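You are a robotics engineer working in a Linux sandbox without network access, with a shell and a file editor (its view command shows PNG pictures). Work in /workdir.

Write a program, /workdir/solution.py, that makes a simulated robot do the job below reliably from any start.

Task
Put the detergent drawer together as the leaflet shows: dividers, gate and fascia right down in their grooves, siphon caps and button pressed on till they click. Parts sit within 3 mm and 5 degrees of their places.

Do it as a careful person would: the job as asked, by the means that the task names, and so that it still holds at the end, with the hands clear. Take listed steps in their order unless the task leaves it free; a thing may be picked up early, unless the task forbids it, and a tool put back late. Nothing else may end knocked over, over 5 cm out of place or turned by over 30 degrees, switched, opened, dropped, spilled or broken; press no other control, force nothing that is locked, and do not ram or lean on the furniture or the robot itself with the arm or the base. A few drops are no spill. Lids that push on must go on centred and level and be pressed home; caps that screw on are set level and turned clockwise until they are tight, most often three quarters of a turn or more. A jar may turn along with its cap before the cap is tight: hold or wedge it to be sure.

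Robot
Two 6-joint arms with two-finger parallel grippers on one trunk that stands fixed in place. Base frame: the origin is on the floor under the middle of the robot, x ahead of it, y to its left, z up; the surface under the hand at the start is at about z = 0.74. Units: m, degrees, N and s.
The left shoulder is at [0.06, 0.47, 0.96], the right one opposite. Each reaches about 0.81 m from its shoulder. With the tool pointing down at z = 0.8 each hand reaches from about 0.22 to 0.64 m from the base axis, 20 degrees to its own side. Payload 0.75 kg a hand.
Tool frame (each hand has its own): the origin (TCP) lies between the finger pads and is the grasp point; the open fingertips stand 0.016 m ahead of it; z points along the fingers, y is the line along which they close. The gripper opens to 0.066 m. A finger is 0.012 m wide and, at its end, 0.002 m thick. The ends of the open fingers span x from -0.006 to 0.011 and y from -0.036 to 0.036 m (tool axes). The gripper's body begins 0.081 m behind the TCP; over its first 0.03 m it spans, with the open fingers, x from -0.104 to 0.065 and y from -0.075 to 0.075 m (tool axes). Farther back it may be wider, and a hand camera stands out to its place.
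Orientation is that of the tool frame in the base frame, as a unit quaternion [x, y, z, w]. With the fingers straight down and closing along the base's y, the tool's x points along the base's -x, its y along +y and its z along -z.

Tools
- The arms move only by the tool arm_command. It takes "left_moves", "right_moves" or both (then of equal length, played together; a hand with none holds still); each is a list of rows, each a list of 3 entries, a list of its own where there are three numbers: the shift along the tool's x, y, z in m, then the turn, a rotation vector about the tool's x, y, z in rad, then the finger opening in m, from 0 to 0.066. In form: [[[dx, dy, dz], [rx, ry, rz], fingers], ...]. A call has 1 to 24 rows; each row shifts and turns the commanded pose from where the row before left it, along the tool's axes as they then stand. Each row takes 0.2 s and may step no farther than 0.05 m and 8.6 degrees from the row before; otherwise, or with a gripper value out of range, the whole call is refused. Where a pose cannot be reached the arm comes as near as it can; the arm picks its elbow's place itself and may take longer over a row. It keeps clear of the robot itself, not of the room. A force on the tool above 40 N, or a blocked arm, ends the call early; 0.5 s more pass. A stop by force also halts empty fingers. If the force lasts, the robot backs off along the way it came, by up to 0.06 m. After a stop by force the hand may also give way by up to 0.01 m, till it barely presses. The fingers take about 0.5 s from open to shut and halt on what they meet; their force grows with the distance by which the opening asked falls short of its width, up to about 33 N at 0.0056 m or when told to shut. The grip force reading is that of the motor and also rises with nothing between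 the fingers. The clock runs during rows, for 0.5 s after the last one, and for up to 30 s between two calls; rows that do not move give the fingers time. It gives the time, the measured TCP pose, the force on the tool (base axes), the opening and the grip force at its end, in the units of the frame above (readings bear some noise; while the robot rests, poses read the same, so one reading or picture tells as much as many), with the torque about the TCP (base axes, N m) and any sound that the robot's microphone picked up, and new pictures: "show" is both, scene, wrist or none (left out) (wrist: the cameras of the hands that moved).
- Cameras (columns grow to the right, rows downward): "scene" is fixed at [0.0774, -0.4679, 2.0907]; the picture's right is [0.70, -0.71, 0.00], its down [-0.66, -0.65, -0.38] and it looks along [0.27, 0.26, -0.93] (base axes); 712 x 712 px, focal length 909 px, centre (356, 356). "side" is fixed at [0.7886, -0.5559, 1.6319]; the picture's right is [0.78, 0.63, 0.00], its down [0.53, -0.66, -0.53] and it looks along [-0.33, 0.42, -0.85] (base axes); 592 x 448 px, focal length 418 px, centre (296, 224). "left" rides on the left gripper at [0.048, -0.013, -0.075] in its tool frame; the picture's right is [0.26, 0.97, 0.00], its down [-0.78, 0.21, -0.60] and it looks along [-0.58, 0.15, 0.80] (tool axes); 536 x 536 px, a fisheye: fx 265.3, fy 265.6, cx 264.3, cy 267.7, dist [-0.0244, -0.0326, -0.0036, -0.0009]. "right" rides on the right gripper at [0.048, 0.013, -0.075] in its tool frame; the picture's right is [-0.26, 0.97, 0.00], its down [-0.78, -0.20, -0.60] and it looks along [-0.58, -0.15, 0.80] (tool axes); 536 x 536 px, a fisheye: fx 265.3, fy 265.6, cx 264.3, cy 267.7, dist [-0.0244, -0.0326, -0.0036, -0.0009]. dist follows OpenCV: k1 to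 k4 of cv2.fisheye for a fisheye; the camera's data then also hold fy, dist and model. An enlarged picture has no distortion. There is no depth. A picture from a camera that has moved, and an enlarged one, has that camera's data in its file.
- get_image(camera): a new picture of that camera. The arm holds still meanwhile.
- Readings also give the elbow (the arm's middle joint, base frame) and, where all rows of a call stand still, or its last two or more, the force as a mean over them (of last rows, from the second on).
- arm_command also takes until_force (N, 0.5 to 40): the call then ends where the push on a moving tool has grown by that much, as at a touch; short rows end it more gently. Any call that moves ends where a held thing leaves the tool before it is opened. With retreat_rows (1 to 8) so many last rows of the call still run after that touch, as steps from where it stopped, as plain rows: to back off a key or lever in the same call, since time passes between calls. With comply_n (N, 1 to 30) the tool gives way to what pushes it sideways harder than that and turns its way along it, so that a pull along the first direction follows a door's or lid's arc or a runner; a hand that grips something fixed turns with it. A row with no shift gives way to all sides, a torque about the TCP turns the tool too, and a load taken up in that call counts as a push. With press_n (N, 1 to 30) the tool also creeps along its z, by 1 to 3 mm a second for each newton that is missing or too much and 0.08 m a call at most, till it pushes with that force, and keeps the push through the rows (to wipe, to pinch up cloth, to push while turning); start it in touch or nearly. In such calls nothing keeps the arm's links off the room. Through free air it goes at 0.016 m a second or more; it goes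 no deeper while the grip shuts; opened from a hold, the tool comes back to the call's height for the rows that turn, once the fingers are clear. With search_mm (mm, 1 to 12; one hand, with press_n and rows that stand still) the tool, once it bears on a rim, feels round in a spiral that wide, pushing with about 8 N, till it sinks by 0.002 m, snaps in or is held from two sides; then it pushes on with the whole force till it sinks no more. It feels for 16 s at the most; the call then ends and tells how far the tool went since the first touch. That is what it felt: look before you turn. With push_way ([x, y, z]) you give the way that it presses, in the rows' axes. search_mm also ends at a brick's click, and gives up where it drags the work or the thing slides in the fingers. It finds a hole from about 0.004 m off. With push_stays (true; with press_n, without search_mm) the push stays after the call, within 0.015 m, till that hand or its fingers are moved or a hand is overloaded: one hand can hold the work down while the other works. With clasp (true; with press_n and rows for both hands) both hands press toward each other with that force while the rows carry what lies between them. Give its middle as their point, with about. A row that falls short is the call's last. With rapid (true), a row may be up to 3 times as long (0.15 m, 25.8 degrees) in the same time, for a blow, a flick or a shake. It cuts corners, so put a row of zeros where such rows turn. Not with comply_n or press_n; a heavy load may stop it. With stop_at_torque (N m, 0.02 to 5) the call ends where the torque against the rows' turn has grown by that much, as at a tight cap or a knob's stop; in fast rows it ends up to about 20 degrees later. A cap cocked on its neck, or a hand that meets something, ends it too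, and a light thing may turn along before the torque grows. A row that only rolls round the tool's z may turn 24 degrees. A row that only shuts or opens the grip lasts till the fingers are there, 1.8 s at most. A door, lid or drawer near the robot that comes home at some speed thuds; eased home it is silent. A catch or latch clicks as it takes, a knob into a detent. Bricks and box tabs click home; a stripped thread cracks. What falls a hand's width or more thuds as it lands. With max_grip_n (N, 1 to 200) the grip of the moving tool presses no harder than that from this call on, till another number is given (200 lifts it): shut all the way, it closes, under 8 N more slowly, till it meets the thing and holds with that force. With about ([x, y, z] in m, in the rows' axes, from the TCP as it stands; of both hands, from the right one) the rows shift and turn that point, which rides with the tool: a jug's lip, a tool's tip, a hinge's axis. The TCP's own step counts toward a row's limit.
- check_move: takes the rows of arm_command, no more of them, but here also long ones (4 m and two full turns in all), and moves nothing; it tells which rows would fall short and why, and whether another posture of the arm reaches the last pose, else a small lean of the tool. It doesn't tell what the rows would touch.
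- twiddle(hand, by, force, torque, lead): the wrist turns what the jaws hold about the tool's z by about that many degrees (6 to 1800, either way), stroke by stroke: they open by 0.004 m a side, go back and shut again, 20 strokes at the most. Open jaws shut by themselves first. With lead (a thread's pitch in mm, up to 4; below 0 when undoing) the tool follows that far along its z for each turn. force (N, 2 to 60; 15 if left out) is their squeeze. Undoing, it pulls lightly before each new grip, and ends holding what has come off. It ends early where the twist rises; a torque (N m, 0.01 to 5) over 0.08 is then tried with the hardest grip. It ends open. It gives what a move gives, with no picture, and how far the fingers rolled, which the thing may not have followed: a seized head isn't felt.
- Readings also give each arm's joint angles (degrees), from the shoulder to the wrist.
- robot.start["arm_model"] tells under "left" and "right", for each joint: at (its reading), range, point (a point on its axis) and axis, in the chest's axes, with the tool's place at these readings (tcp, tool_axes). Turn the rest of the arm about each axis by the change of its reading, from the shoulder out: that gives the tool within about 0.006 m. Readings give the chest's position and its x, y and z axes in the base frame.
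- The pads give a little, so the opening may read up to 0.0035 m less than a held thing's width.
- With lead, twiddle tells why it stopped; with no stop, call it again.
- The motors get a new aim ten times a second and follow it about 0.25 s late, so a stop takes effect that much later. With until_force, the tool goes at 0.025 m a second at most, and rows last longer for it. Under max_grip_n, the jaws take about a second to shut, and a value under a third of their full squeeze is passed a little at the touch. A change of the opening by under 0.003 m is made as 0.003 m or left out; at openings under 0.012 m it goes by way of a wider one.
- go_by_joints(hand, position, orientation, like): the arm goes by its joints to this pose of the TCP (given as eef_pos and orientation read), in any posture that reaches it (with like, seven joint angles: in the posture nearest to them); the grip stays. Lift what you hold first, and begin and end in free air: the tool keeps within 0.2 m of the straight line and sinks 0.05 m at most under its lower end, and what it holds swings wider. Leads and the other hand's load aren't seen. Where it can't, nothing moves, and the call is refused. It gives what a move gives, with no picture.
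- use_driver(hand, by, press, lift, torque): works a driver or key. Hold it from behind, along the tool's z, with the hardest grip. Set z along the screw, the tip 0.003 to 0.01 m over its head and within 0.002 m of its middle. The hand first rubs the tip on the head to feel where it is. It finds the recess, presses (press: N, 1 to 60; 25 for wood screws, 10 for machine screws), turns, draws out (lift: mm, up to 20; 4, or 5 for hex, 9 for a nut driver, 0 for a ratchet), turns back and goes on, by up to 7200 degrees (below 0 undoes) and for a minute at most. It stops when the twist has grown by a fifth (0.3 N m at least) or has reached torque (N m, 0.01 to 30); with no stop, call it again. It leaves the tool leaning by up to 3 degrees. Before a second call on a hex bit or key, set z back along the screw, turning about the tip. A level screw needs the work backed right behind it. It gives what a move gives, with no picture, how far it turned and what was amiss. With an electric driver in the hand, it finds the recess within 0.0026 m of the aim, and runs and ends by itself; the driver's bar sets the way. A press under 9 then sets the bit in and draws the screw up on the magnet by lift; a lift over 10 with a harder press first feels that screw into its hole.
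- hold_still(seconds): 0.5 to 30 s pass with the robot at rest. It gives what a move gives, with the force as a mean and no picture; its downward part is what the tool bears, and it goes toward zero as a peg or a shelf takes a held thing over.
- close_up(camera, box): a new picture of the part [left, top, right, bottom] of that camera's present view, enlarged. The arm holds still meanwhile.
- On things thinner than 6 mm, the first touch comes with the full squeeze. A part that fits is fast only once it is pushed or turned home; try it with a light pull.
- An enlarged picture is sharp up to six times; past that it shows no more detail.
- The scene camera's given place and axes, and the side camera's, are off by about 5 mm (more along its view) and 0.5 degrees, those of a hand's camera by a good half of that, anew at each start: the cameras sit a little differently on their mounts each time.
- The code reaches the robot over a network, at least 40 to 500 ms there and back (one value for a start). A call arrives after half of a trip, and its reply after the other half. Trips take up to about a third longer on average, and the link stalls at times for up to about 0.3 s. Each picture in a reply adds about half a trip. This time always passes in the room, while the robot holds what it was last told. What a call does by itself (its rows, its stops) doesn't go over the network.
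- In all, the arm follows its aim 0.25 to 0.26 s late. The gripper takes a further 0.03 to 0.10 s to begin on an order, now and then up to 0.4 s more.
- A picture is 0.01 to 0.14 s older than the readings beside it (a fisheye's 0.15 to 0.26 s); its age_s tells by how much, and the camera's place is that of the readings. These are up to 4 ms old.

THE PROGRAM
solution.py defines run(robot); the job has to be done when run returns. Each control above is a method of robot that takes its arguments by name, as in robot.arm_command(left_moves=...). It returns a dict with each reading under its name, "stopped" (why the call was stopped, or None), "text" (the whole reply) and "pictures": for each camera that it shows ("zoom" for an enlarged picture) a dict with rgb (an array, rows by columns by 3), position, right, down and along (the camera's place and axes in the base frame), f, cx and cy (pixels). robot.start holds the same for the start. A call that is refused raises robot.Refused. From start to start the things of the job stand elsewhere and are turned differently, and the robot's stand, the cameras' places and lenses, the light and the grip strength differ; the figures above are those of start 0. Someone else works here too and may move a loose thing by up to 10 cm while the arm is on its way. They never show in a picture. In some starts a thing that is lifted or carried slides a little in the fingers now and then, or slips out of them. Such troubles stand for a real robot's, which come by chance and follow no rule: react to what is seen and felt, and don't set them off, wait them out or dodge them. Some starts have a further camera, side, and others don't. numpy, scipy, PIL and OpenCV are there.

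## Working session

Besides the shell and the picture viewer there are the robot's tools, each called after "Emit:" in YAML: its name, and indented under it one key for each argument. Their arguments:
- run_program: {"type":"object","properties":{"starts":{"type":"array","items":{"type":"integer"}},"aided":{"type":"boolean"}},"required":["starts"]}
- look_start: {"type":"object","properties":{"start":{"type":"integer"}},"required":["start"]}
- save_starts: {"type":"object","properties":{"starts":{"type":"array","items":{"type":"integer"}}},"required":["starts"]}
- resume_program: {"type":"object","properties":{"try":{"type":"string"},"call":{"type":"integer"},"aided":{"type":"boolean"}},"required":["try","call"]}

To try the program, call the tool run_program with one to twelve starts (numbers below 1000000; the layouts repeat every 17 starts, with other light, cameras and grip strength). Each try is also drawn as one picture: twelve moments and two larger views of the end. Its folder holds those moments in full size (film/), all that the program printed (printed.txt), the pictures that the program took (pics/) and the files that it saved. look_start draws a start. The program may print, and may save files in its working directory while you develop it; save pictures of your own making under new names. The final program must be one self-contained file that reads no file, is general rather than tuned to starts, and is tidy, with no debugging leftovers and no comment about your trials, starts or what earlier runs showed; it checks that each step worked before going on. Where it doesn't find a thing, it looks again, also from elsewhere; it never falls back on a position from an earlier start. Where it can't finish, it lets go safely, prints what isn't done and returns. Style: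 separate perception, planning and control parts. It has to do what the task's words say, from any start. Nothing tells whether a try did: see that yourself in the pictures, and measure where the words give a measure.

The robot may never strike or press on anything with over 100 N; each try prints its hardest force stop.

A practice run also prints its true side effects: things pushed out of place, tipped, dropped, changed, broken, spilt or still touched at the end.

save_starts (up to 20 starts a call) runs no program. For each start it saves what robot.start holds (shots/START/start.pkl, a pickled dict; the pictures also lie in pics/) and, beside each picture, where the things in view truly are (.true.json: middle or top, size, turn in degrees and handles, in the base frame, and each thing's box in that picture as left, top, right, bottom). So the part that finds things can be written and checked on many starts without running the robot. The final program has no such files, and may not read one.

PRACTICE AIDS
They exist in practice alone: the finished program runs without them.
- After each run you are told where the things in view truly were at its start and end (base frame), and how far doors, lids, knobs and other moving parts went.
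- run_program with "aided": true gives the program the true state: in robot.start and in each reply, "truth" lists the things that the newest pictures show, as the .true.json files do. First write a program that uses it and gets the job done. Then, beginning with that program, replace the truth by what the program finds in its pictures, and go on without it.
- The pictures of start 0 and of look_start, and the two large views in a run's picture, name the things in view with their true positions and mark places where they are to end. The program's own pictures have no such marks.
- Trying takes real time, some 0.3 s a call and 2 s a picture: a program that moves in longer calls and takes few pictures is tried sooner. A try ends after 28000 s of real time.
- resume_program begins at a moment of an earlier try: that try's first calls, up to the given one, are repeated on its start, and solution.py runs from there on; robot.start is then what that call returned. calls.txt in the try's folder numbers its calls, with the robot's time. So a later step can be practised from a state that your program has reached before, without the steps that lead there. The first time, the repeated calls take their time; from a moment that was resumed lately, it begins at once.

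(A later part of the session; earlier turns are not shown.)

```bash
cd /workdir; cat src/70_job.py
```

```text
# ======================================================================================
# Control: the job
# ======================================================================================

CLEARLY_SEEN = 0.28
HEDGES = ((0, 0), (0, 0), (-2.5, 0), (2.5, 0), (0, 1.8), (0, -1.8), (-4.5, 0), (4.5, 0))


class Job:
    def __init__(self, robot):
        self.robot, self.world = robot, World(robot)
        self.arms = [Arm(robot, "left"), Arm(robot, "right")]
        self.steps, self.upset = leaflet_steps(), False

    # ---- getting about ----

    def go(self, arm, goal):
        """Takes one tool to a pose, with the other one out of the way."""
        for other in self.arms:
            if other is not arm and goal is not arm.rest:
                self.park(other)
        relief, arm.bound_for = Relief(self.world.obstacles()), goal
        goal = shifted(goal, Z * np.clip(relief.rise(goal[None], arm.opening, 4)[0] + 0.006, 0, 0.1))
        arm.trim = np.zeros(6)
        arm.follow(plan_way(arm, goal, relief))

    def park(self, arm):
        if gap(arm.tool(), arm.rest)[0] > 0.04:
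            self.go(arm, arm.rest)

    def find_mount(self, arm):
        views, widths = [], []
        for opening in (0.02, 0.045):
            arm.grip(opening)
            views.append(arm.camera.view(apply(arm.tool(), box((-0.02, 0.02), (-0.035, 0.035), (0, 0.02))), arm.width))
            widths.append(arm.width)
        arm.camera.find_mount(views, widths)

    def see(self, arm, points, thing, **options):
        """Looks, and makes sure that a thing is there."""
        self.world.look(arm, points, **options)
        if thing.score < CLEARLY_SEEN and "sought" not in options:
            self.world.look(arm, points, sought=thing, **options)
        if thing.score < CLEARLY_SEEN:
            raise Trouble("the %s is not where it was" % thing.name)

    # ---- taking and letting go ----

    def inspect(self, plan):
        """Has a close look at what is to be taken."""
        arm, thing = plan.arm, plan.thing
        arm.grip(WIDEST)
        self.go(arm, shifted(thing.pose() @ plan.grip, 0.07 * Z))
        self.see(arm, cube(apply(thing.pose(), plan.grip[:3, 3]), 0.07), thing, sought=thing, doubted=True)
        if thing.name == "cap" and thing.lies():
            self.see_ends(arm, thing)
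        thing.square_up()

    def see_ends(self, arm, cap):
        """Looks at a lying cap from beyond either end till it is clear which one is open."""
        for tool in plan_end_views(arm, cap):
            if cap.certainty < 0.7:
                self.go(arm, tool)
                self.world.look(arm, cube(cap.middle(), 0.06), cap.corners(), sought=cap, doubted=True)

    def take(self, plan):
        """Shuts the fingers on a thing, unless a last look shows that it lies otherwise; tells whether it did."""
        arm, thing, world = plan.arm, plan.thing, self.world
        note("take", thing.name, arm.side, round(plan.quality, 2), "lean", lean(thing.pose() @ plan.grip).round(), plan.grip[:3, 3] / MM, plan.width, plan.room)  #DEV

        def grip(height=0.0):
            return shifted(thing.pose() @ plan.grip, height * Z)

        def look(**options):
            self.see(arm, cube(apply(grip(), FINGERTIP), 0.035), thing, **options)

        if (np.array(gap(arm.tool(), grip(0.07))) > (0.015, 5)).any():
            self.go(arm, grip(0.07))
        arm.grip(plan.width + plan.room)
        arm.line(grip(0.028))
        expected = grip()
        look(sought=thing, doubted=thing.score < 0.45 or thing.name == "button")
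        if (np.array(gap(expected, grip())) > (0.02, 15)).any() or Relief(world.obstacles()).hand_rise(grip()[None], 0) > 0:
            note("lies otherwise", gap(expected, grip()))  #DEV
            arm.line(shifted(expected, 0.07 * Z))
            return False
        clear = max(thing.corners()[:, 2].max() - apply(grip(), FINGERTIP)[2], 0.004) + 0.004
        arm.aim(grip(min(clear, 0.018)), -Z, FINGERTIP, 0.8)
        look()
        if not self.lower_fingers(arm, grip()):
            raise Trouble("the fingers do not get to the %s" % thing.name)
        arm.grip(0)
        note("gripped", difference(arm.tool() @ pose(FINGERTIP), grip() @ pose(FINGERTIP))[:3] / MM, arm.width)  #DEV
        if not arm.has(plan.width):
            arm.grip(plan.width + plan.room)
            raise Trouble("the fingers missed the %s" % thing.name)
        thing.grip, thing.may_seat, arm.holds, arm.held_width = plan.grip, plan.seats, thing, plan.width
        thing.as_gripped = thing.between_pads(inverse(arm.tool()) @ thing.pose())
        thing.attach(arm.frame, thing.as_gripped)
        return True

    @staticmethod
    def lower_fingers(arm, goal):
        """Brings the open fingers down to a pose, or onto the floor just above it; tells whether they got there."""
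        trim, height, short = arm.trim, 0.0, 0.0
        for tries in range(8):
            miss = arm.aim(shifted(goal, height * Z), -Z, FINGERTIP, 0.6)
            if np.abs(miss @ goal[:3, :3]).max() < (1.1 + tries / 6) * MM or norm(miss) > 0.005 and norm(arm.force()) > 18:
                break
            if short > 0.0015 and -miss[2] > 0.75 * short:
                arm.trim, height, short = trim, height - miss[2], 0.0
                note("floor", height / MM)  #DEV
                if height > 0.0045:
                    return False
            else:
                short = -miss[2]
        return norm(miss) < 0.004

    def pick_up(self, plan):
        arm, thing = plan.arm, plan.thing
        if not self.take(plan):
            return False
        arm.line(shifted(arm.tool(), 0.04 * Z), 0.04)
        self.world.look(arm, cube(thing.middle(), 0.06), thing.corners(), sought=thing, aloft=True)
        if not arm.has(plan.width):
            raise Trouble("the %s slipped from the fingers" % thing.name)
        return True

    def let_go(self, arm, parent=None):
        """Opens the fingers and lifts them off; what they held is then fixed to the parent frame."""
        thing = arm.holds
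        T = thing.pose() if parent is None else inverse(parent.world()) @ thing.pose()
        thing.attach(parent, T)
        thing.grip, arm.holds = None, None
        arm.grip(arm.held_width + ROOM_TO_LEAVE)
        arm.line(shifted(arm.tool(), 0.035 * Z))

    # ---- the three kinds of move ----

    def slide(self, plan):
        """Slides the drawer along the table."""
        arm, drawer = plan.arm, plan.thing
        note("slide to", plan.goal[:2, 3], heading(plan.goal[:3, 0]), len(plan.way))  #DEV
        if not self.take(plan):
            return
        start = drawer.pose()
        tools = [shifted(T, 0.0015 * Z) @ inverse(drawer.frame.T) for T in [start] + plan.way[1:]]
        arm.follow([arm.calibration.joints_for(between(a, b, share)) for a, b in zip(tools, tools[1:]) for share in (1 / 3, 2 / 3, 1)])
        self.let_go(arm)
        drawer.frame.T = flat_pose(*drawer.pose()[:2, 3], TABLE, heading(drawer.pose()[:3, 0]))
        arm.grip(WIDEST)
        self.see(arm, drawer.corners(), drawer, sought=drawer)
        note("slid to", drawer.pose()[:2, 3], heading(drawer.pose()[:3, 0]))  #DEV

    def set_down(self, plan):
        """Puts the held part on the table, to take it anew."""
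        arm, thing, world = plan.arm, plan.thing, self.world
        note("set down at", plan.goal[:3, 3], plan.goal[2, :3])  #DEV

        def tool(height):
            return shifted(plan.goal, height * Z) @ inverse(thing.frame.T)

        self.go(arm, tool(0.03))
        world.look(arm, cube(thing.middle() - 0.03 * Z, 0.1), thing.corners(), sought=thing, aloft=True)
        arm.aim(tool(0.006), -Z, FINGERTIP, 0.9)
        arm.aim(tool(-0.001), -Z, FINGERTIP, 0.0, back=0.009)
        self.let_go(arm)
        thing.frame.T = come_to_rest(thing.kind, turned(thing.pose(), level(thing.pose()), thing.middle()), world.boards)
        arm.grip(WIDEST)
        self.see(arm, cube(thing.middle(), 0.1), thing, sought=thing, doubted=True)
        thing.square_up()

    def insert(self, step, plan):
        """Starts the held part in its guide, slides it down as far as the fingers have room, and lets go."""
        arm, thing, drawer = plan.arm, plan.thing, self.world.drawer
        entry = Entry(step, plan, drawer)

        def look(**options):
            self.see(arm, entry.region(), drawer, detail=entry.detail(), **options)
            note("rel", (entry.feet_from(entry.goal) - step.entry * Z).ravel() / MM, round(entry.off_line(), 1))  #DEV
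            if not arm.has(arm.held_width):
                raise Trouble("the %s slipped from the fingers" % thing.name)

        step.goal = entry.goal
        for each in self.arms:
            each.heard_click = False
        self.go(arm, entry.tool_aloft())
        checkpoint(self, "hover", plan=plan)  #DEV
        for hedge in HEDGES:
            look(sought=drawer, aloft=True)
            thing.may_seat &= gap(thing.frame.T, thing.as_gripped)[1] < 25
            if not thing.may_seat:
                raise Trouble("the %s is not the right way round in the fingers" % thing.name)
            entry.hedge(*hedge)
            self.line_up(arm, entry, look)
            if self.enter(arm, entry, look) and self.descend(arm, entry, look):
                break
            arm.line(shifted(arm.tool(), (max(entry.depth(), 0) + 0.02) * Z), 0.03)
            arm.line(entry.tool_aloft())
        else:
            step.failures += 1
            thing.may_seat = step.failures % 2 == 1 and thing.name != "cap"
            raise Trouble("the %s does not enter its guide" % step.name)
        self.let_go(arm, drawer.frame)
        thing.frame.T, thing.seated, step.thing = step.goal, True, thing
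        checkpoint(self, "released", plan=plan)  #DEV

    @staticmethod
    def line_up(arm, entry, look):
        """Comes at the guide anew till the part stands just before it, and in line with it."""
        pivot = apply(entry.thing.frame.T, entry.feet.mean(0))
        arm.aim(entry.tool_before(0.009), entry.way(), pivot, 0.9)
        look()
        for tries in range(14):
            arm.aim(entry.tool_before(0.003 / -entry.approach.way[2]), entry.way(), pivot, 0.45)
            if entry.off_line() < 1 + tries / 14:
                look()
                if entry.off_line() < 1.15 + tries / 14:
                    return

    @staticmethod
    def enter(arm, entry, look):
        """Goes on into the mouth of the guide; tells whether the part is in it."""
        arm.advance(entry.way() * (entry.feet_from(entry.mouth)[0, 2] + entry.approach.depth) / -entry.approach.way[2])
        look(sought=entry.drawer)
        for least in (-0.001, 0.0025, 0.0035):
            if entry.depth() < 0.0015 and entry.depths().max() > least and not entry.tips_over():
                arm.advance(-0.003 * Z)
                look()
        return entry.depth() > 0.0015 and entry.in_guide()

    def descend(self, arm, entry, look):
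        """Slides the part down as far as the fingers have room; tells whether it may be let go."""
        step, around = entry.step, Relief(self.world.obstacles())
        rise = max(around.rise(entry.tool_for(entry.goal)[None], arm.held_width + room, 2)[0] for room in (0, ROOM_TO_LEAVE))
        rise = np.clip(rise, step.rests_at + 0.0005, step.release)
        note("down", rise)  #DEV
        if step.clicks:
            arm.advance(Z * min(rise + entry.depth() - step.entry, 0))
            look()  #DEV
            return True
        arm.line(entry.tool_for(shifted(entry.goal, rise * Z)), 0.02)
        look(sought=entry.drawer)
        return entry.depth() > min(0.012, 0.3 * step.entry) and entry.in_guide()

    # ---- making sure ----

    def off_seat(self, arm, thing, seat):
        """Looks at a part in the drawer; tells how far it is from its seat: sideways and at its highest corner."""
        drawer, thing.frame.T = self.world.drawer, seat
        self.see(arm, cube(thing.middle(), 0.06), drawer, sought=drawer, checked=thing)
        moves = apply(thing.frame.T, thing.kind.corners) - apply(seat, thing.kind.corners)
        note("off seat", thing.name, round(thing.score, 2), moves.mean(0) / MM, moves[:, 2].max() / MM)  #DEV
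        return norm(moves.mean(0)[:2]), moves[:, 2].max()

    def clicked(self):
        return any(arm.heard_click for arm in self.arms)

    def press(self, step):
        """Pushes a part down with the shut fingertips, harder till it is home; tells the arm, and whether it is."""
        world, thing = self.world, step.thing

        def top():
            return apply(thing.pose(), thing.kind.top)

        def over(height):
            return shifted(tool, top() + height * Z - apply(tool, FINGERTIP))

        arm, tool = plan_press(self.arms, thing, Relief(world.obstacles()))
        self.go(arm, over(0.035))
        arm.grip(0)
        self.off_seat(arm, thing, step.goal)
        arm.aim(over(0.012), -Z, FINGERTIP, 0.8)
        self.see(arm, cube(top(), 0.05), world.drawer)
        for tries in range(6):
            arm.aim(over(0.004), -Z, FINGERTIP, 0.6)
            if norm((apply(arm.tool(), FINGERTIP) - top())[:2]) < (1.3 + tries / 3) * MM:
                break
        before = apply(arm.tool(), FINGERTIP)  #DEV
        for force in (9, 16, 23, 30) if step.clicks else (6, 12, 18):
            arm.press(force, 2)
            proud = (apply(arm.tool(), FINGERTIP) - apply(world.drawer.pose() @ step.goal, thing.kind.top))[2]
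            note("pressed", force, lean(tool).round(), (apply(arm.tool(), FINGERTIP) - before) / MM, arm.force(), "proud", round(proud / MM, 1))  #DEV
            home = self.clicked() if step.clicks else proud < 0.004
            if home:
                break
        arm.advance(0.05 * Z, 0.05)
        arm.anchor()
        arm.line(over(0.035))
        return arm, home

    def secure(self, arm, step):
        """Checks the part that was put in, and presses it home if it needs that.

        Seen from above, a plate's height is known only roughly; in doubt it is pressed and felt.
        """
        felt_home = False
        for tries in range(3):
            if tries or not arm:
                arm, felt_home = self.press(step)
            aside, above = self.off_seat(arm, step.thing, step.goal)
            looks_home = step.thing.score > 0.2 and aside < 0.002 and above < max(0.002, 0.16 * step.entry * felt_home)
            if self.clicked() if step.clicks else looks_home:
                step.thing.frame.T, step.done = step.goal, True
                return
        raise Trouble("the %s is not right down" % step.name)

    def look_in_seat(self, step):
        """A part that was lost over its guide may have dropped into it."""
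        world, thing = self.world, Thing(step.name, step.goal)
        thing.attach(world.drawer.frame, step.goal)
        thing.seated = True
        others = [t for t in world.things if t.seated or t.name != step.name or norm(t.middle() - thing.middle()) > 0.03]
        arm, tool = plan_press(self.arms, thing, Relief(world.obstacles()))
        arm.grip(WIDEST)
        self.go(arm, shifted(tool, 0.04 * Z))
        before, world.things = world.things, others + [thing]
        try:
            if self.off_seat(arm, thing, step.goal)[0] < 0.002 and thing.score > 0.35:
                step.thing = thing
        finally:
            if not step.thing:
                world.things = before
        step.goal = step.thing and step.goal

    # ---- the whole ----

    def do(self, step):
        """Gets a step's part into the drawer, sliding that or setting the part down on the way if need be."""
        done = []
        while len(done) < 10:
            what, plan = plan_next(self.world, self.arms, self.steps, step, done)
            done.append(what)
            if what == "slide":
                self.inspect(plan)
                self.slide(plan)
                continue
            if not plan.arm.holds:
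                self.inspect(plan)
                aim = step if what == "seat" else None
                plan = plan_again(self.world, plan, aim)
                plan = plan and self.pick_up(plan) and plan_again(self.world, plan, aim)
            if plan and what != "seat":
                self.set_down(plan)
            elif plan:
                self.insert(step, plan)
                self.secure(plan.arm, step)
                checkpoint(self, "done " + step.name)  #DEV
                return
        raise Trouble("the %s does not get to its place" % step.name)

    def make_sure_of(self, name):
        """Sees to it that a loose part of this name is known; looks again, more closely and from elsewhere."""
        world, parts = self.world, [step.name for step in self.steps]

        if not world.loose(name):
            self.start_afresh(zoom=5)
        for arm, tool in plan_search(world, self.arms) if not world.loose(name) else ():
            arm.grip(WIDEST)
            self.go(arm, tool)
            world.search_from(arm, parts)
            if world.loose(name):
                break
        if not world.loose(name):
            raise Trouble("the %s is nowhere to be seen" % name)

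    def prepare(self):
        for arm in self.arms:
            arm.anchor()
            self.find_mount(arm)
            self.park(arm)
        self.world.survey([step.name for step in self.steps])

    def free_hand(self, arm):
        """After a mishap: lifts a hand clear; it keeps a part that it still holds."""
        if not arm.anchored:
            arm.anchor()
        thing = arm.holds
        if thing and (thing.name == "drawer" or not arm.has(arm.held_width)):
            self.let_go(arm)
        elif not thing and arm.width > arm.opening + 0.0007:
            arm.grip(arm.width + ROOM_TO_LEAVE)
        if apply(arm.tool(), FINGERTIP)[2] < TABLE + 0.12:
            arm.line(shifted(arm.tool(), 0.06 * Z), 0.04)
        self.park(arm)

    def start_afresh(self, zoom=3):
        for arm in sorted(self.arms, key=lambda arm: -gap(arm.tool(), arm.rest)[0]):
            self.free_hand(arm)
        self.world.survey([step.name for step in self.steps], zoom)

    def put_away(self):
        """Sets down whatever part is in a hand."""
        for arm in self.arms:
            if arm.holds:
                plan = plan_putting_away(self.world, arm)
                self.set_down(plan)

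    def persist(self, action, tries):
        """Tries an action till it goes through, starting afresh after each mishap; tells whether it did."""
        for attempt in range(tries):
            try:
                if self.upset:
                    self.start_afresh(zoom=3 + attempt // 2 % 2)
                self.upset = False
                action()
                return True
            except Exception as trouble:
                if not isinstance(trouble, Trouble): note(__import__("traceback").format_exc())  #DEV
                note("TROUBLE", trouble)  #DEV
                print(trouble)
                self.upset = True
                for arm in self.arms:
                    arm.snags += [arm.bound_for] * (arm.bound_for is not arm.rest)
                    arm.bound_for = arm.rest
                checkpoint(self, "trouble")  #DEV
        return False

    def carry_out(self, step):
        if step.goal is not None and not step.thing and not any(arm.holds for arm in self.arms):
            self.look_in_seat(step)
        if step.thing:
            plan = step.name == "fascia" and plan_freeing(self.world, self.arms, step)
            if plan:
                self.inspect(plan)
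                self.slide(plan)
            self.secure(None, step)
        else:
            self.make_sure_of(step.name)
            self.do(step)

    def run(self):
        self.persist(self.prepare, 3)
        checkpoint(self, "surveyed")  #DEV
        self.carry_on()

    def carry_on(self):
        for step in self.steps:
            if not step.done and not self.persist(lambda: self.carry_out(step), 5):  #DEV
                break
        self.persist(self.put_away, 3)
        self.persist(self.start_afresh, 2)
        missing = [step.name for step in self.steps if not step.done]
        print("Not done: " + ", ".join(missing) if missing else "The drawer is put together.")
```

```bash
cd /workdir; cat src/30_edges.py
```

```text
# ======================================================================================
# Perception: fitting shapes to the edges in pictures
# ======================================================================================

TONES = ("other", "white", "blue", "green", "orange", "grey", "wood", "peg", "hole", "robot", "finger")
TONE = {name: i for i, name in enumerate(TONES)}
LIGHTNESS = np.array([0.33, 0.95, 0.45, 0.40, 0.50, np.nan, 0.62, 0.33, np.nan, np.nan, 0.05])


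class Frame:
    """A pose relative to a parent frame (or the room), with how well it is known."""

    def __init__(self, T, parent=None, spread=None):
        self.T, self.parent = T.copy(), parent
        self.expected, self.information = None, None
        if spread is not None:
            self.expect(spread)

    def expect(self, spread, T=None):
        """Lets fits move the frame; spread is in mm and degrees along its own axes."""
        if T is not None:
            self.T = T.copy()
        sigma = np.asarray(spread, float) * MM_DEG
        self.expected, self.information = self.T.copy(), np.diag(sigma ** -2.0)

    def world(self):
        return self.T if self.parent is None else self.parent.world() @ self.T

    def chain(self):
        return [self] + (self.parent.chain() if self.parent else [])


class Body:
    """Solids that ride on a frame."""

    def __init__(self, solids, frame):
        self.solids, self.frame = solids, frame

    def middle(self):
        return apply(self.frame.world(), self.solids[0].centre)


class View:
    """One undistorted picture, and the frame of the camera that took it."""

    def __init__(self, picture, frame):
        self.frame, self.f = frame, picture["f"]
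        self.centre = np.array([picture["cx"], picture["cy"]]) - 0.5
        self.rgb = picture["rgb"]
        self.image = np.asarray(self.rgb, np.float32)
        cv2.GaussianBlur(self.image, (0, 0), 0.7, dst=self.image)
        self.size = np.array(self.rgb.shape[1::-1])
        self.blockers = []

    def project(self, points):
        local = apply(inverse(self.frame.world()), points)
        return local[..., :2] / np.maximum(local[..., 2:], 1e-3) * self.f + self.centre

    def rays(self, pixels):
        plane = (np.asarray(pixels, float) - self.centre) / self.f
        local = np.concatenate([plane, np.ones(plane.shape[:-1] + (1,))], -1)
        return unit(local) @ self.frame.world()[:3, :3].T

    def contains(self, pixels, margin=2):
        return ((pixels >= margin) & (pixels <= self.size - 1 - margin)).all(-1)

    def clip(self, ends, T):
        """The parts of straight lines, given by their ends in the frame T, that lie in the picture."""
        x, y, z = np.moveaxis(apply(inverse(self.frame.world()) @ T, ends), -1, 0)
        low, high = (4 - self.centre) / self.f, (self.size - 5 - self.centre) / self.f
        a, b = np.stack([z - 0.02, x - low[0] * z, high[0] * z - x, y - low[1] * z, high[1] * z - y]).transpose(2, 0, 1)
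        crossing = a / np.where(a == b, 1, a - b)
        shares = np.c_[np.where(a < 0, crossing, 0).max(0), np.where(b < 0, crossing, 1).min(0)]
        inside = (shares[:, 0] < shares[:, 1]) & ((a >= 0) | (b >= 0)).all(0)
        return (ends[:, :1] + shares[..., None] * (ends[:, 1:] - ends[:, :1]))[inside]

    def sample(self, pixels, image=None):
        image = self.image if image is None else image
        grid = pixels.reshape(len(pixels), -1, 2).astype(np.float32)
        values = cv2.remap(image, grid[..., 0], grid[..., 1], cv2.INTER_LINEAR,
                           borderMode=cv2.BORDER_REPLICATE)
        return values.reshape(pixels.shape[:-1] + image.shape[2:])


def cast(bodies, origin, rays):
    """What each ray meets first: distance, tone, surface normal and the body's index."""
    depth = np.full(len(rays), np.inf)
    tone, owner = np.zeros(len(rays), int), np.full(len(rays), -1)
    normal = np.tile(Z, (len(rays), 1))
    for index, body in enumerate(bodies):
        T = body.frame.world()
        local_origin, local_rays = apply(inverse(T), origin), rays @ T[:3, :3]
        for solid in body.solids:
            towards = solid.centre - local_origin
            slack = towards @ towards - solid.radius ** 2
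            close = np.flatnonzero(local_rays @ towards >= np.sqrt(slack) if slack > 0
                                   else np.ones(len(rays), bool))
            if not len(close):
                continue
            t, face = solid.cast(local_origin, local_rays[close])
            nearer = t < depth[close]
            hit = close[nearer]
            depth[hit], tone[hit], owner[hit] = t[nearer], TONE[solid.tone], index
            normal[hit] = solid.normals[face[nearer]] @ T[:3, :3].T
    return depth, tone, normal, owner


def tone_match(tone, colours, lenient=True):
    """How well colours (..., 3) suit the tones of their rows, from 0 to 1; glare washes them out."""
    r, g, b = np.moveaxis(colours + 6.0, -1, 0)
    blue = ramp(b / r, 1.05, 1.4)
    green = ramp(g / np.maximum(r, b), 1.08, 1.3)
    orange = ramp(r / g, 1.5, 1.8) * ramp(r / b, 2.4, 3.2)
    plain = 1 - np.maximum(np.maximum(blue, green), orange)
    pale = ramp(b / r, 0.55, 0.75)
    glare = lenient * ramp(colours.max(-1), 205, 230)
    by_tone = {"blue": np.maximum(blue, glare * ramp(b / r, 0.98, 1.08)),
               "green": np.maximum(green, glare * ramp(g / np.maximum(r, b), 1.0, 1.1)),
               "orange": np.maximum(orange, glare * ramp(r / b, 1.05, 1.3)),
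               "grey": plain * pale,
               "white": plain * (0.3 + 0.7 * pale) * ramp(g, 35, 70),
               "wood": plain * (1 - ramp(b / r, 0.72, 0.9))}
    match = np.ones(r.shape)
    for name, value in by_tone.items():
        rows = tone == TONE[name]
        match[rows] = value[rows]
    return match


class Edges:
    """Points on the edges of a body that a view should show, and what the view has there."""

    def __init__(self, view, body, bodies, spacing, reach):
        self.view, self.body = view, body
        self._choose_points(spacing)
        if len(self.points):
            self._keep_visible([b for b in bodies if b is not body] + view.blockers, reach)
        if len(self.points):
            self._read_profiles(reach)

    def _choose_points(self, spacing):
        view, T = self.view, self.body.frame.world()
        eye = apply(inverse(T), view.frame.world()[:3, 3])
        ends = []
        for solid in self.body.solids:
            facing = (solid.normals @ eye > solid.offsets)[solid.edge_faces]
            pair = solid.normals[solid.edge_faces]
            sharp = (pair[:, 0] * pair[:, 1]).sum(1) < 0.85
            ends.append(solid.corners[solid.edges[(facing[:, 0] != facing[:, 1]) | (facing.all(1) & sharp)]])
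        ends = view.clip(np.concatenate(ends), T)
        pixels = view.project(apply(T, ends))
        length = norm(pixels[:, 1] - pixels[:, 0], axis=1)
        counts = np.round(np.where(length > 2.5, np.maximum(length / spacing, 1), 0)).astype(int)
        edge = np.repeat(np.arange(len(ends)), counts)
        share = (np.arange(len(edge)) - np.repeat(np.cumsum(counts) - counts, counts) + 0.5) / counts[edge]
        near, far = apply(inverse(view.frame.world()) @ T, ends[edge])[..., 2].T
        along = ends[edge, 1] - ends[edge, 0]
        self.points = ends[edge, 0] + along * (share * near / (share * near + (1 - share) * far))[:, None]
        self.along = unit(along)
        self.weight = np.minimum(length[edge] / counts[edge] / spacing, 1.0)
        self.pixels = view.project(apply(T, self.points))
        tangent = unit(pixels[edge, 1] - pixels[edge, 0])
        self.normal = np.c_[-tangent[:, 1], tangent[:, 0]]

    def _keep(self, rows):
        for name in ("points", "along", "pixels", "normal", "weight"):
            setattr(self, name, getattr(self, name)[rows])

    def _keep_visible(self, others, reach):
        view, count = self.view, len(self.points)
        eye = view.frame.world()[:3, 3]
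        distance = norm(apply(self.body.frame.world(), self.points) - eye, axis=1)
        rays = view.rays(np.concatenate([self.pixels - 0.25 * self.normal, self.pixels + 0.25 * self.normal]))
        rays, depth, tone, normal, owner = (a.reshape((2, count) + a.shape[1:]) for a in
                                            (rays, *cast([self.body] + others, eye, rays)))
        slack = np.maximum(0.4 * MM, 3 * distance / view.f)
        grazed = (owner == 0) & (np.maximum(distance - depth, 0) * np.abs((normal * rays).sum(-1)) < 0.3 * distance / view.f)
        seen = ((depth > distance - slack) | grazed).all(0) & (owner == 0).any(0)
        step = (depth.max(0) > distance + 3 * slack)
        crease = (normal[0] * normal[1]).sum(1) < 0.85
        keep = seen & (step | crease | (tone[0] != tone[1])) & (tone != TONE["robot"]).all(0)
        shade = LIGHTNESS[tone] * (0.6 + 0.4 * np.clip(normal[..., 2], 0, 1))
        contrast = np.nan_to_num(np.log(shade[1] / shade[0]))
        self._keep(keep)
        self.tones = tone[:, keep]
        self.polarity = np.where(np.abs(contrast) > 0.4, np.sign(contrast), 0)[keep]
        outline = self.tones[0] != self.tones[1]
        self.weight = self.weight * np.where(outline, 1.0, 0.5)
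        self.outline = outline

    def _read_profiles(self, reach):
        view = self.view
        self.pitch = max(1.0, reach / 16)
        image = view.image if self.pitch < 1.5 else cv2.GaussianBlur(view.image, (0, 0), 0.5 * self.pitch)
        count = int(np.ceil(reach / self.pitch)) + 2
        offsets = np.arange(-count, count + 1) * self.pitch
        line = self.pixels[:, None] + offsets[:, None] * self.normal[:, None]
        tangent = np.c_[self.normal[:, 1], -self.normal[:, 0]][:, None] * 1.5 * self.pitch
        back, middle, ahead = (view.sample(line + k * tangent, image) for k in (-1, 0, 1))
        colours = (back + middle + ahead) / 3
        level = colours.mean(2)
        scale = 25.0 + (level[:, 1:-3] + level[:, 3:-1]) / 2
        change = (colours[:, 3:-1] - colours[:, 1:-3]) / scale[..., None]
        lengthwise = norm((ahead - back)[:, 2:-2], axis=2) / scale / 1.5
        strength = np.maximum(norm(change, axis=2) - 1.5 * lengthwise, 0)
        wrong_way = change.sum(2) * self.polarity[:, None] < 0
        suits = 1.0
        for side, near, beyond in ((0, colours[:, :-4], colours[:, 4:]), (1, colours[:, 4:], colours[:, :-4])):
            unblurred = np.maximum(near + 0.3 * (near - beyond), 0.4 * near)
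            suits = suits * np.maximum(tone_match(self.tones[side], near), tone_match(self.tones[side], unblurred, False))
            vivid = np.isin(self.tones[side], [TONE[t] for t in ("blue", "green", "orange")]) & self.outline
            suits *= 1 - 0.8 * vivid[:, None] * tone_match(self.tones[side], beyond, False) ** 2 * (self.pitch > 1.5)
            wrong_way[vivid] = False
        slope = norm(colours[:, 3:-1] - colours[:, 1:-3], axis=2)
        left, centre, right = slope[:, :-2], slope[:, 1:-1], slope[:, 2:]
        peak = (centre > left) & (centre >= right)
        fine = 0.5 * (left - right) / np.minimum(left - 2 * centre + right, -1e-6)
        quality = strength ** 2 / (strength ** 2 + 0.12 ** 2) * (0.1 + 0.9 * suits)
        quality = (quality * np.where(wrong_way, 0.1, 1) * view.contains(line[:, 2:-2]))[:, 1:-1] * peak
        best = np.argsort(-quality, axis=1)[:, :5]
        self.quality = np.take_along_axis(quality, best, 1)
        self.found = np.take_along_axis(offsets[3:-3] + self.pitch * np.clip(fine, -0.5, 0.5), best, 1)

    def offsets(self, T=None):
        """How far the points now lie, along their normals, from where they were laid out."""
        T = self.body.frame.world() if T is None else T
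        return ((self.view.project(apply(T, self.points)) - self.pixels) * self.normal).sum(1)

    def pull(self, sigma):
        """For each point: how far its edge is away in pixels, and how much that is to be trusted."""
        miss = self.found - self.offsets()[:, None]
        belief = self.quality * np.exp(-0.5 * (miss / sigma) ** 2)
        total = belief.sum(1) + 1e-9
        return (belief * miss).sum(1) / total, self.weight * total / (total + 0.15)

    def support(self, sigma=1.0):
        """For each point, from 0 to 1, how clearly the picture has an edge right there."""
        miss = self.found - self.offsets()[:, None]
        return (self.quality * np.exp(-0.5 * (miss / sigma) ** 2)).max(1)

    def jacobian(self, frame):
        """Change of the offsets with a nudge of the frame."""
        sign = (frame in self.body.frame.chain()) - (frame in self.view.frame.chain())
        if not sign:
            return np.zeros((len(self.points), 6))
        camera, F = self.view.frame.world(), frame.world()
        world = apply(self.body.frame.world(), self.points)
        local = apply(inverse(camera), world)
        depth = np.maximum(local[:, 2:], 1e-3)
        gradient = np.c_[self.normal, -(self.normal * local[:, :2]).sum(1, keepdims=True) / depth]
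        gradient = (gradient * self.view.f / depth) @ camera[:3, :3].T @ F[:3, :3]
        return sign * np.c_[gradient, np.cross(apply(inverse(F), world), gradient)]


def lay_out(views, targets, others, spacing, reach):
    """Edges of all targets in all views; reach is in metres at the target."""
    result = []
    for view, body in itertools.product(views, targets):
        distance = norm(body.middle() - view.frame.world()[:3, 3])
        pixels = float(np.clip(reach * view.f / distance, 4, 110))
        edges = Edges(view, body, dict.fromkeys([*targets, *others]), spacing, pixels)
        if len(edges.points):
            edges.reach = pixels
            result.append(edges)
    return result


def improve(groups, frames, pulls):
    """One Gauss-Newton step of the frames; pulls holds each group's misses and their weights."""
    size = 6 * len(frames)
    information, gradient = np.zeros((size, size)), np.zeros(size)
    for edges, (miss, weight) in zip(groups, pulls):
        J = np.hstack([edges.jacobian(frame) for frame in frames])
        information += (J * weight[:, None]).T @ J
        gradient += J.T @ (weight * miss)
    for k, frame in enumerate(frames):
        block = slice(6 * k, 6 * k + 6)
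        information[block, block] += frame.information
        gradient[block] -= frame.information @ difference(frame.expected, frame.T)
    for frame, step in zip(frames, np.linalg.solve(information, gradient).reshape(-1, 6)):
        frame.T = nudged(frame.T, step)
    return information


def settle(groups, frames, shares):
    """Draws the edges onto what was found, over a shrinking range."""
    for share in shares:
        pulls = []
        for edges in groups:
            sigma = max(share * edges.reach, 0.9 * edges.pitch)
            miss, trust = edges.pull(sigma)
            pulls.append((miss, trust / (sigma ** 2 * max(1.0, trust.sum() / 60))))
        information = improve(groups, frames, pulls)
    return information


def sweep(view, groups, reach, roll, count=3):
    """The best few shifts, turns and scalings in the picture of all these edges together."""
    pixels, normal, weight = (np.concatenate([getattr(g, name) for g in groups]) for name in ("pixels", "normal", "weight"))
    centre, chosen = pixels.mean(0), slice(None, None, len(pixels) // 250 + 1)
    pixels, normal, weight = pixels[chosen] - centre, normal[chosen], weight[chosen]
    cell = max(reach / 30, 2.0)
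    span, size = int(reach / cell) + 1, max(np.percentile(norm(pixels, axis=1), 80), cell)
    small = cv2.resize(np.log(view.image + 25), None, fx=1 / cell, fy=1 / cell, interpolation=cv2.INTER_AREA)
    across, down = (cv2.Sobel(small, cv2.CV_32F, k, 1 - k) / 4 for k in (1, 0))
    maps = np.array([norm(across * np.cos(a) + down * np.sin(a), axis=2) for a in np.arange(8) * np.pi / 8])
    maps = np.maximum(maps - np.roll(maps, 4, 0), 0)
    maps = ndimage.gaussian_filter(maps / (maps + 0.15), (0, 0.8, 0.8))
    margin = 2 * span + 2
    maps = np.pad(maps, ((0, 0), (margin, margin), (margin, margin)), constant_values=maps.mean())
    turns = int(np.radians(roll) * size / cell / 2)
    found = []
    for angle, scale in itertools.product(np.arange(-turns, turns + 1) * 2 * cell / size, (0.95, 1, 1.05)):
        M = scale * np.array([[np.cos(angle), -np.sin(angle)], [np.sin(angle), np.cos(angle)]])
        cells = np.round((pixels @ M.T + centre + 0.5) / cell - 0.5).astype(int) + margin - span
        cells = np.clip(cells, 0, np.array(maps.shape[:0:-1]) - 2 * span - 1)
        bins = np.round((np.arctan2(normal[:, 1], normal[:, 0]) + angle) * 8 / np.pi).astype(int) % 8
        total = sum(w * maps[k, y:y + 2 * span + 1, x:x + 2 * span + 1] for (x, y), k, w in zip(cells, bins, weight))
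        for _ in range(count):
            _, best, _, at = cv2.minMaxLoc(total)
            cv2.circle(total, at, 3, 0.0, -1)
            found.append((best, M, (np.array(at) - span) * cell))
    kept = []
    for _, M, shift in sorted(found, key=lambda match: -match[0]):
        if len(kept) < count and all(norm(shift - s) + size * norm(M - N, 2) > 4 * cell for N, s in kept):
            kept.append((M, shift))
    return [[((g.pixels - centre) @ (M - np.eye(2)).T + shift) for g in groups] for M, shift in kept], cell


def search(view, targets, frames, others, reach, roll):
    """Like fit, for edges that may lie far off: up to reach (m at the targets) and roll (degrees)."""
    groups = lay_out([view], targets, others, 11, 0)
    start, best = [frame.T for frame in frames], None
    if sum(len(g.points) for g in groups) < 6:
        return
    distance = np.median([norm(g.body.middle() - view.frame.world()[:3, 3]) for g in groups])
    matches, cell = sweep(view, groups, min(reach * view.f / distance, 250), roll)
    for moves in matches:
        for frame, T in zip(frames, start):
            frame.T = T
        for _ in range(4):
            improve(groups, frames, [((move * g.normal).sum(1) - g.offsets(), g.weight / (4 * cell) ** 2)
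                                     for g, move in zip(groups, moves)])
        outcome = fit([view], targets, frames, others, 3 * cell * distance / view.f, 0.002)
        merit = sum(outcome.merit(target) for target in targets)
        if best is None or merit > best[0]:
            best = merit, [frame.T for frame in frames]
    for frame, T in zip(frames, best[1]):
        frame.T = T


def fit(views, targets, frames, others=(), reach=0.004, finest=0.0011):
    """Moves the frames till the targets' edges lie on those of the views, coarse to fine."""
    reaches = [reach]
    while reaches[-1] > finest:
        reaches.append(reaches[-1] / 2.5)
    for r in reaches:
        groups = lay_out(views, targets, others, 7 if r == reaches[-1] else 11, r)
        information = settle(groups, frames, (0.5, 0.5, 0.4, 0.3, 0.25, 0.2, 0.15, 0.15))
    return Fit(groups, frames, information)


class Fit:
    """The outcome of a fit."""

    def __init__(self, groups, frames, information):
        self.groups, self.frames = groups, frames
        self.covariance = np.linalg.inv(information)

    def _tally(self, body, chosen):
        rows = [(g.weight * chosen(g), g.support(1.2 * g.pitch)) for g in self.groups if g.body is body]
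        return sum(weight.sum() for weight, _ in rows), sum(weight @ support for weight, support in rows)

    def amount(self, body):
        return self._tally(body, lambda edges: 1)[0]

    def score(self, body, chosen=lambda edges: 1):
        """The share of the body's expected edges, or of some chosen ones, that the pictures bear out."""
        amount, met = self._tally(body, chosen)
        return met / (amount + 3)

    def merit(self, body, chosen=lambda edges: 1):
        """Edges borne out less edges missed: for choosing between rival poses."""
        amount, met = self._tally(body, chosen)
        return met - 0.22 * (amount + 3)

    def spread(self, frame):
        k = 6 * self.frames.index(frame)
        return np.sqrt(np.diag(self.covariance)[k:k + 6]) / MM_DEG
```

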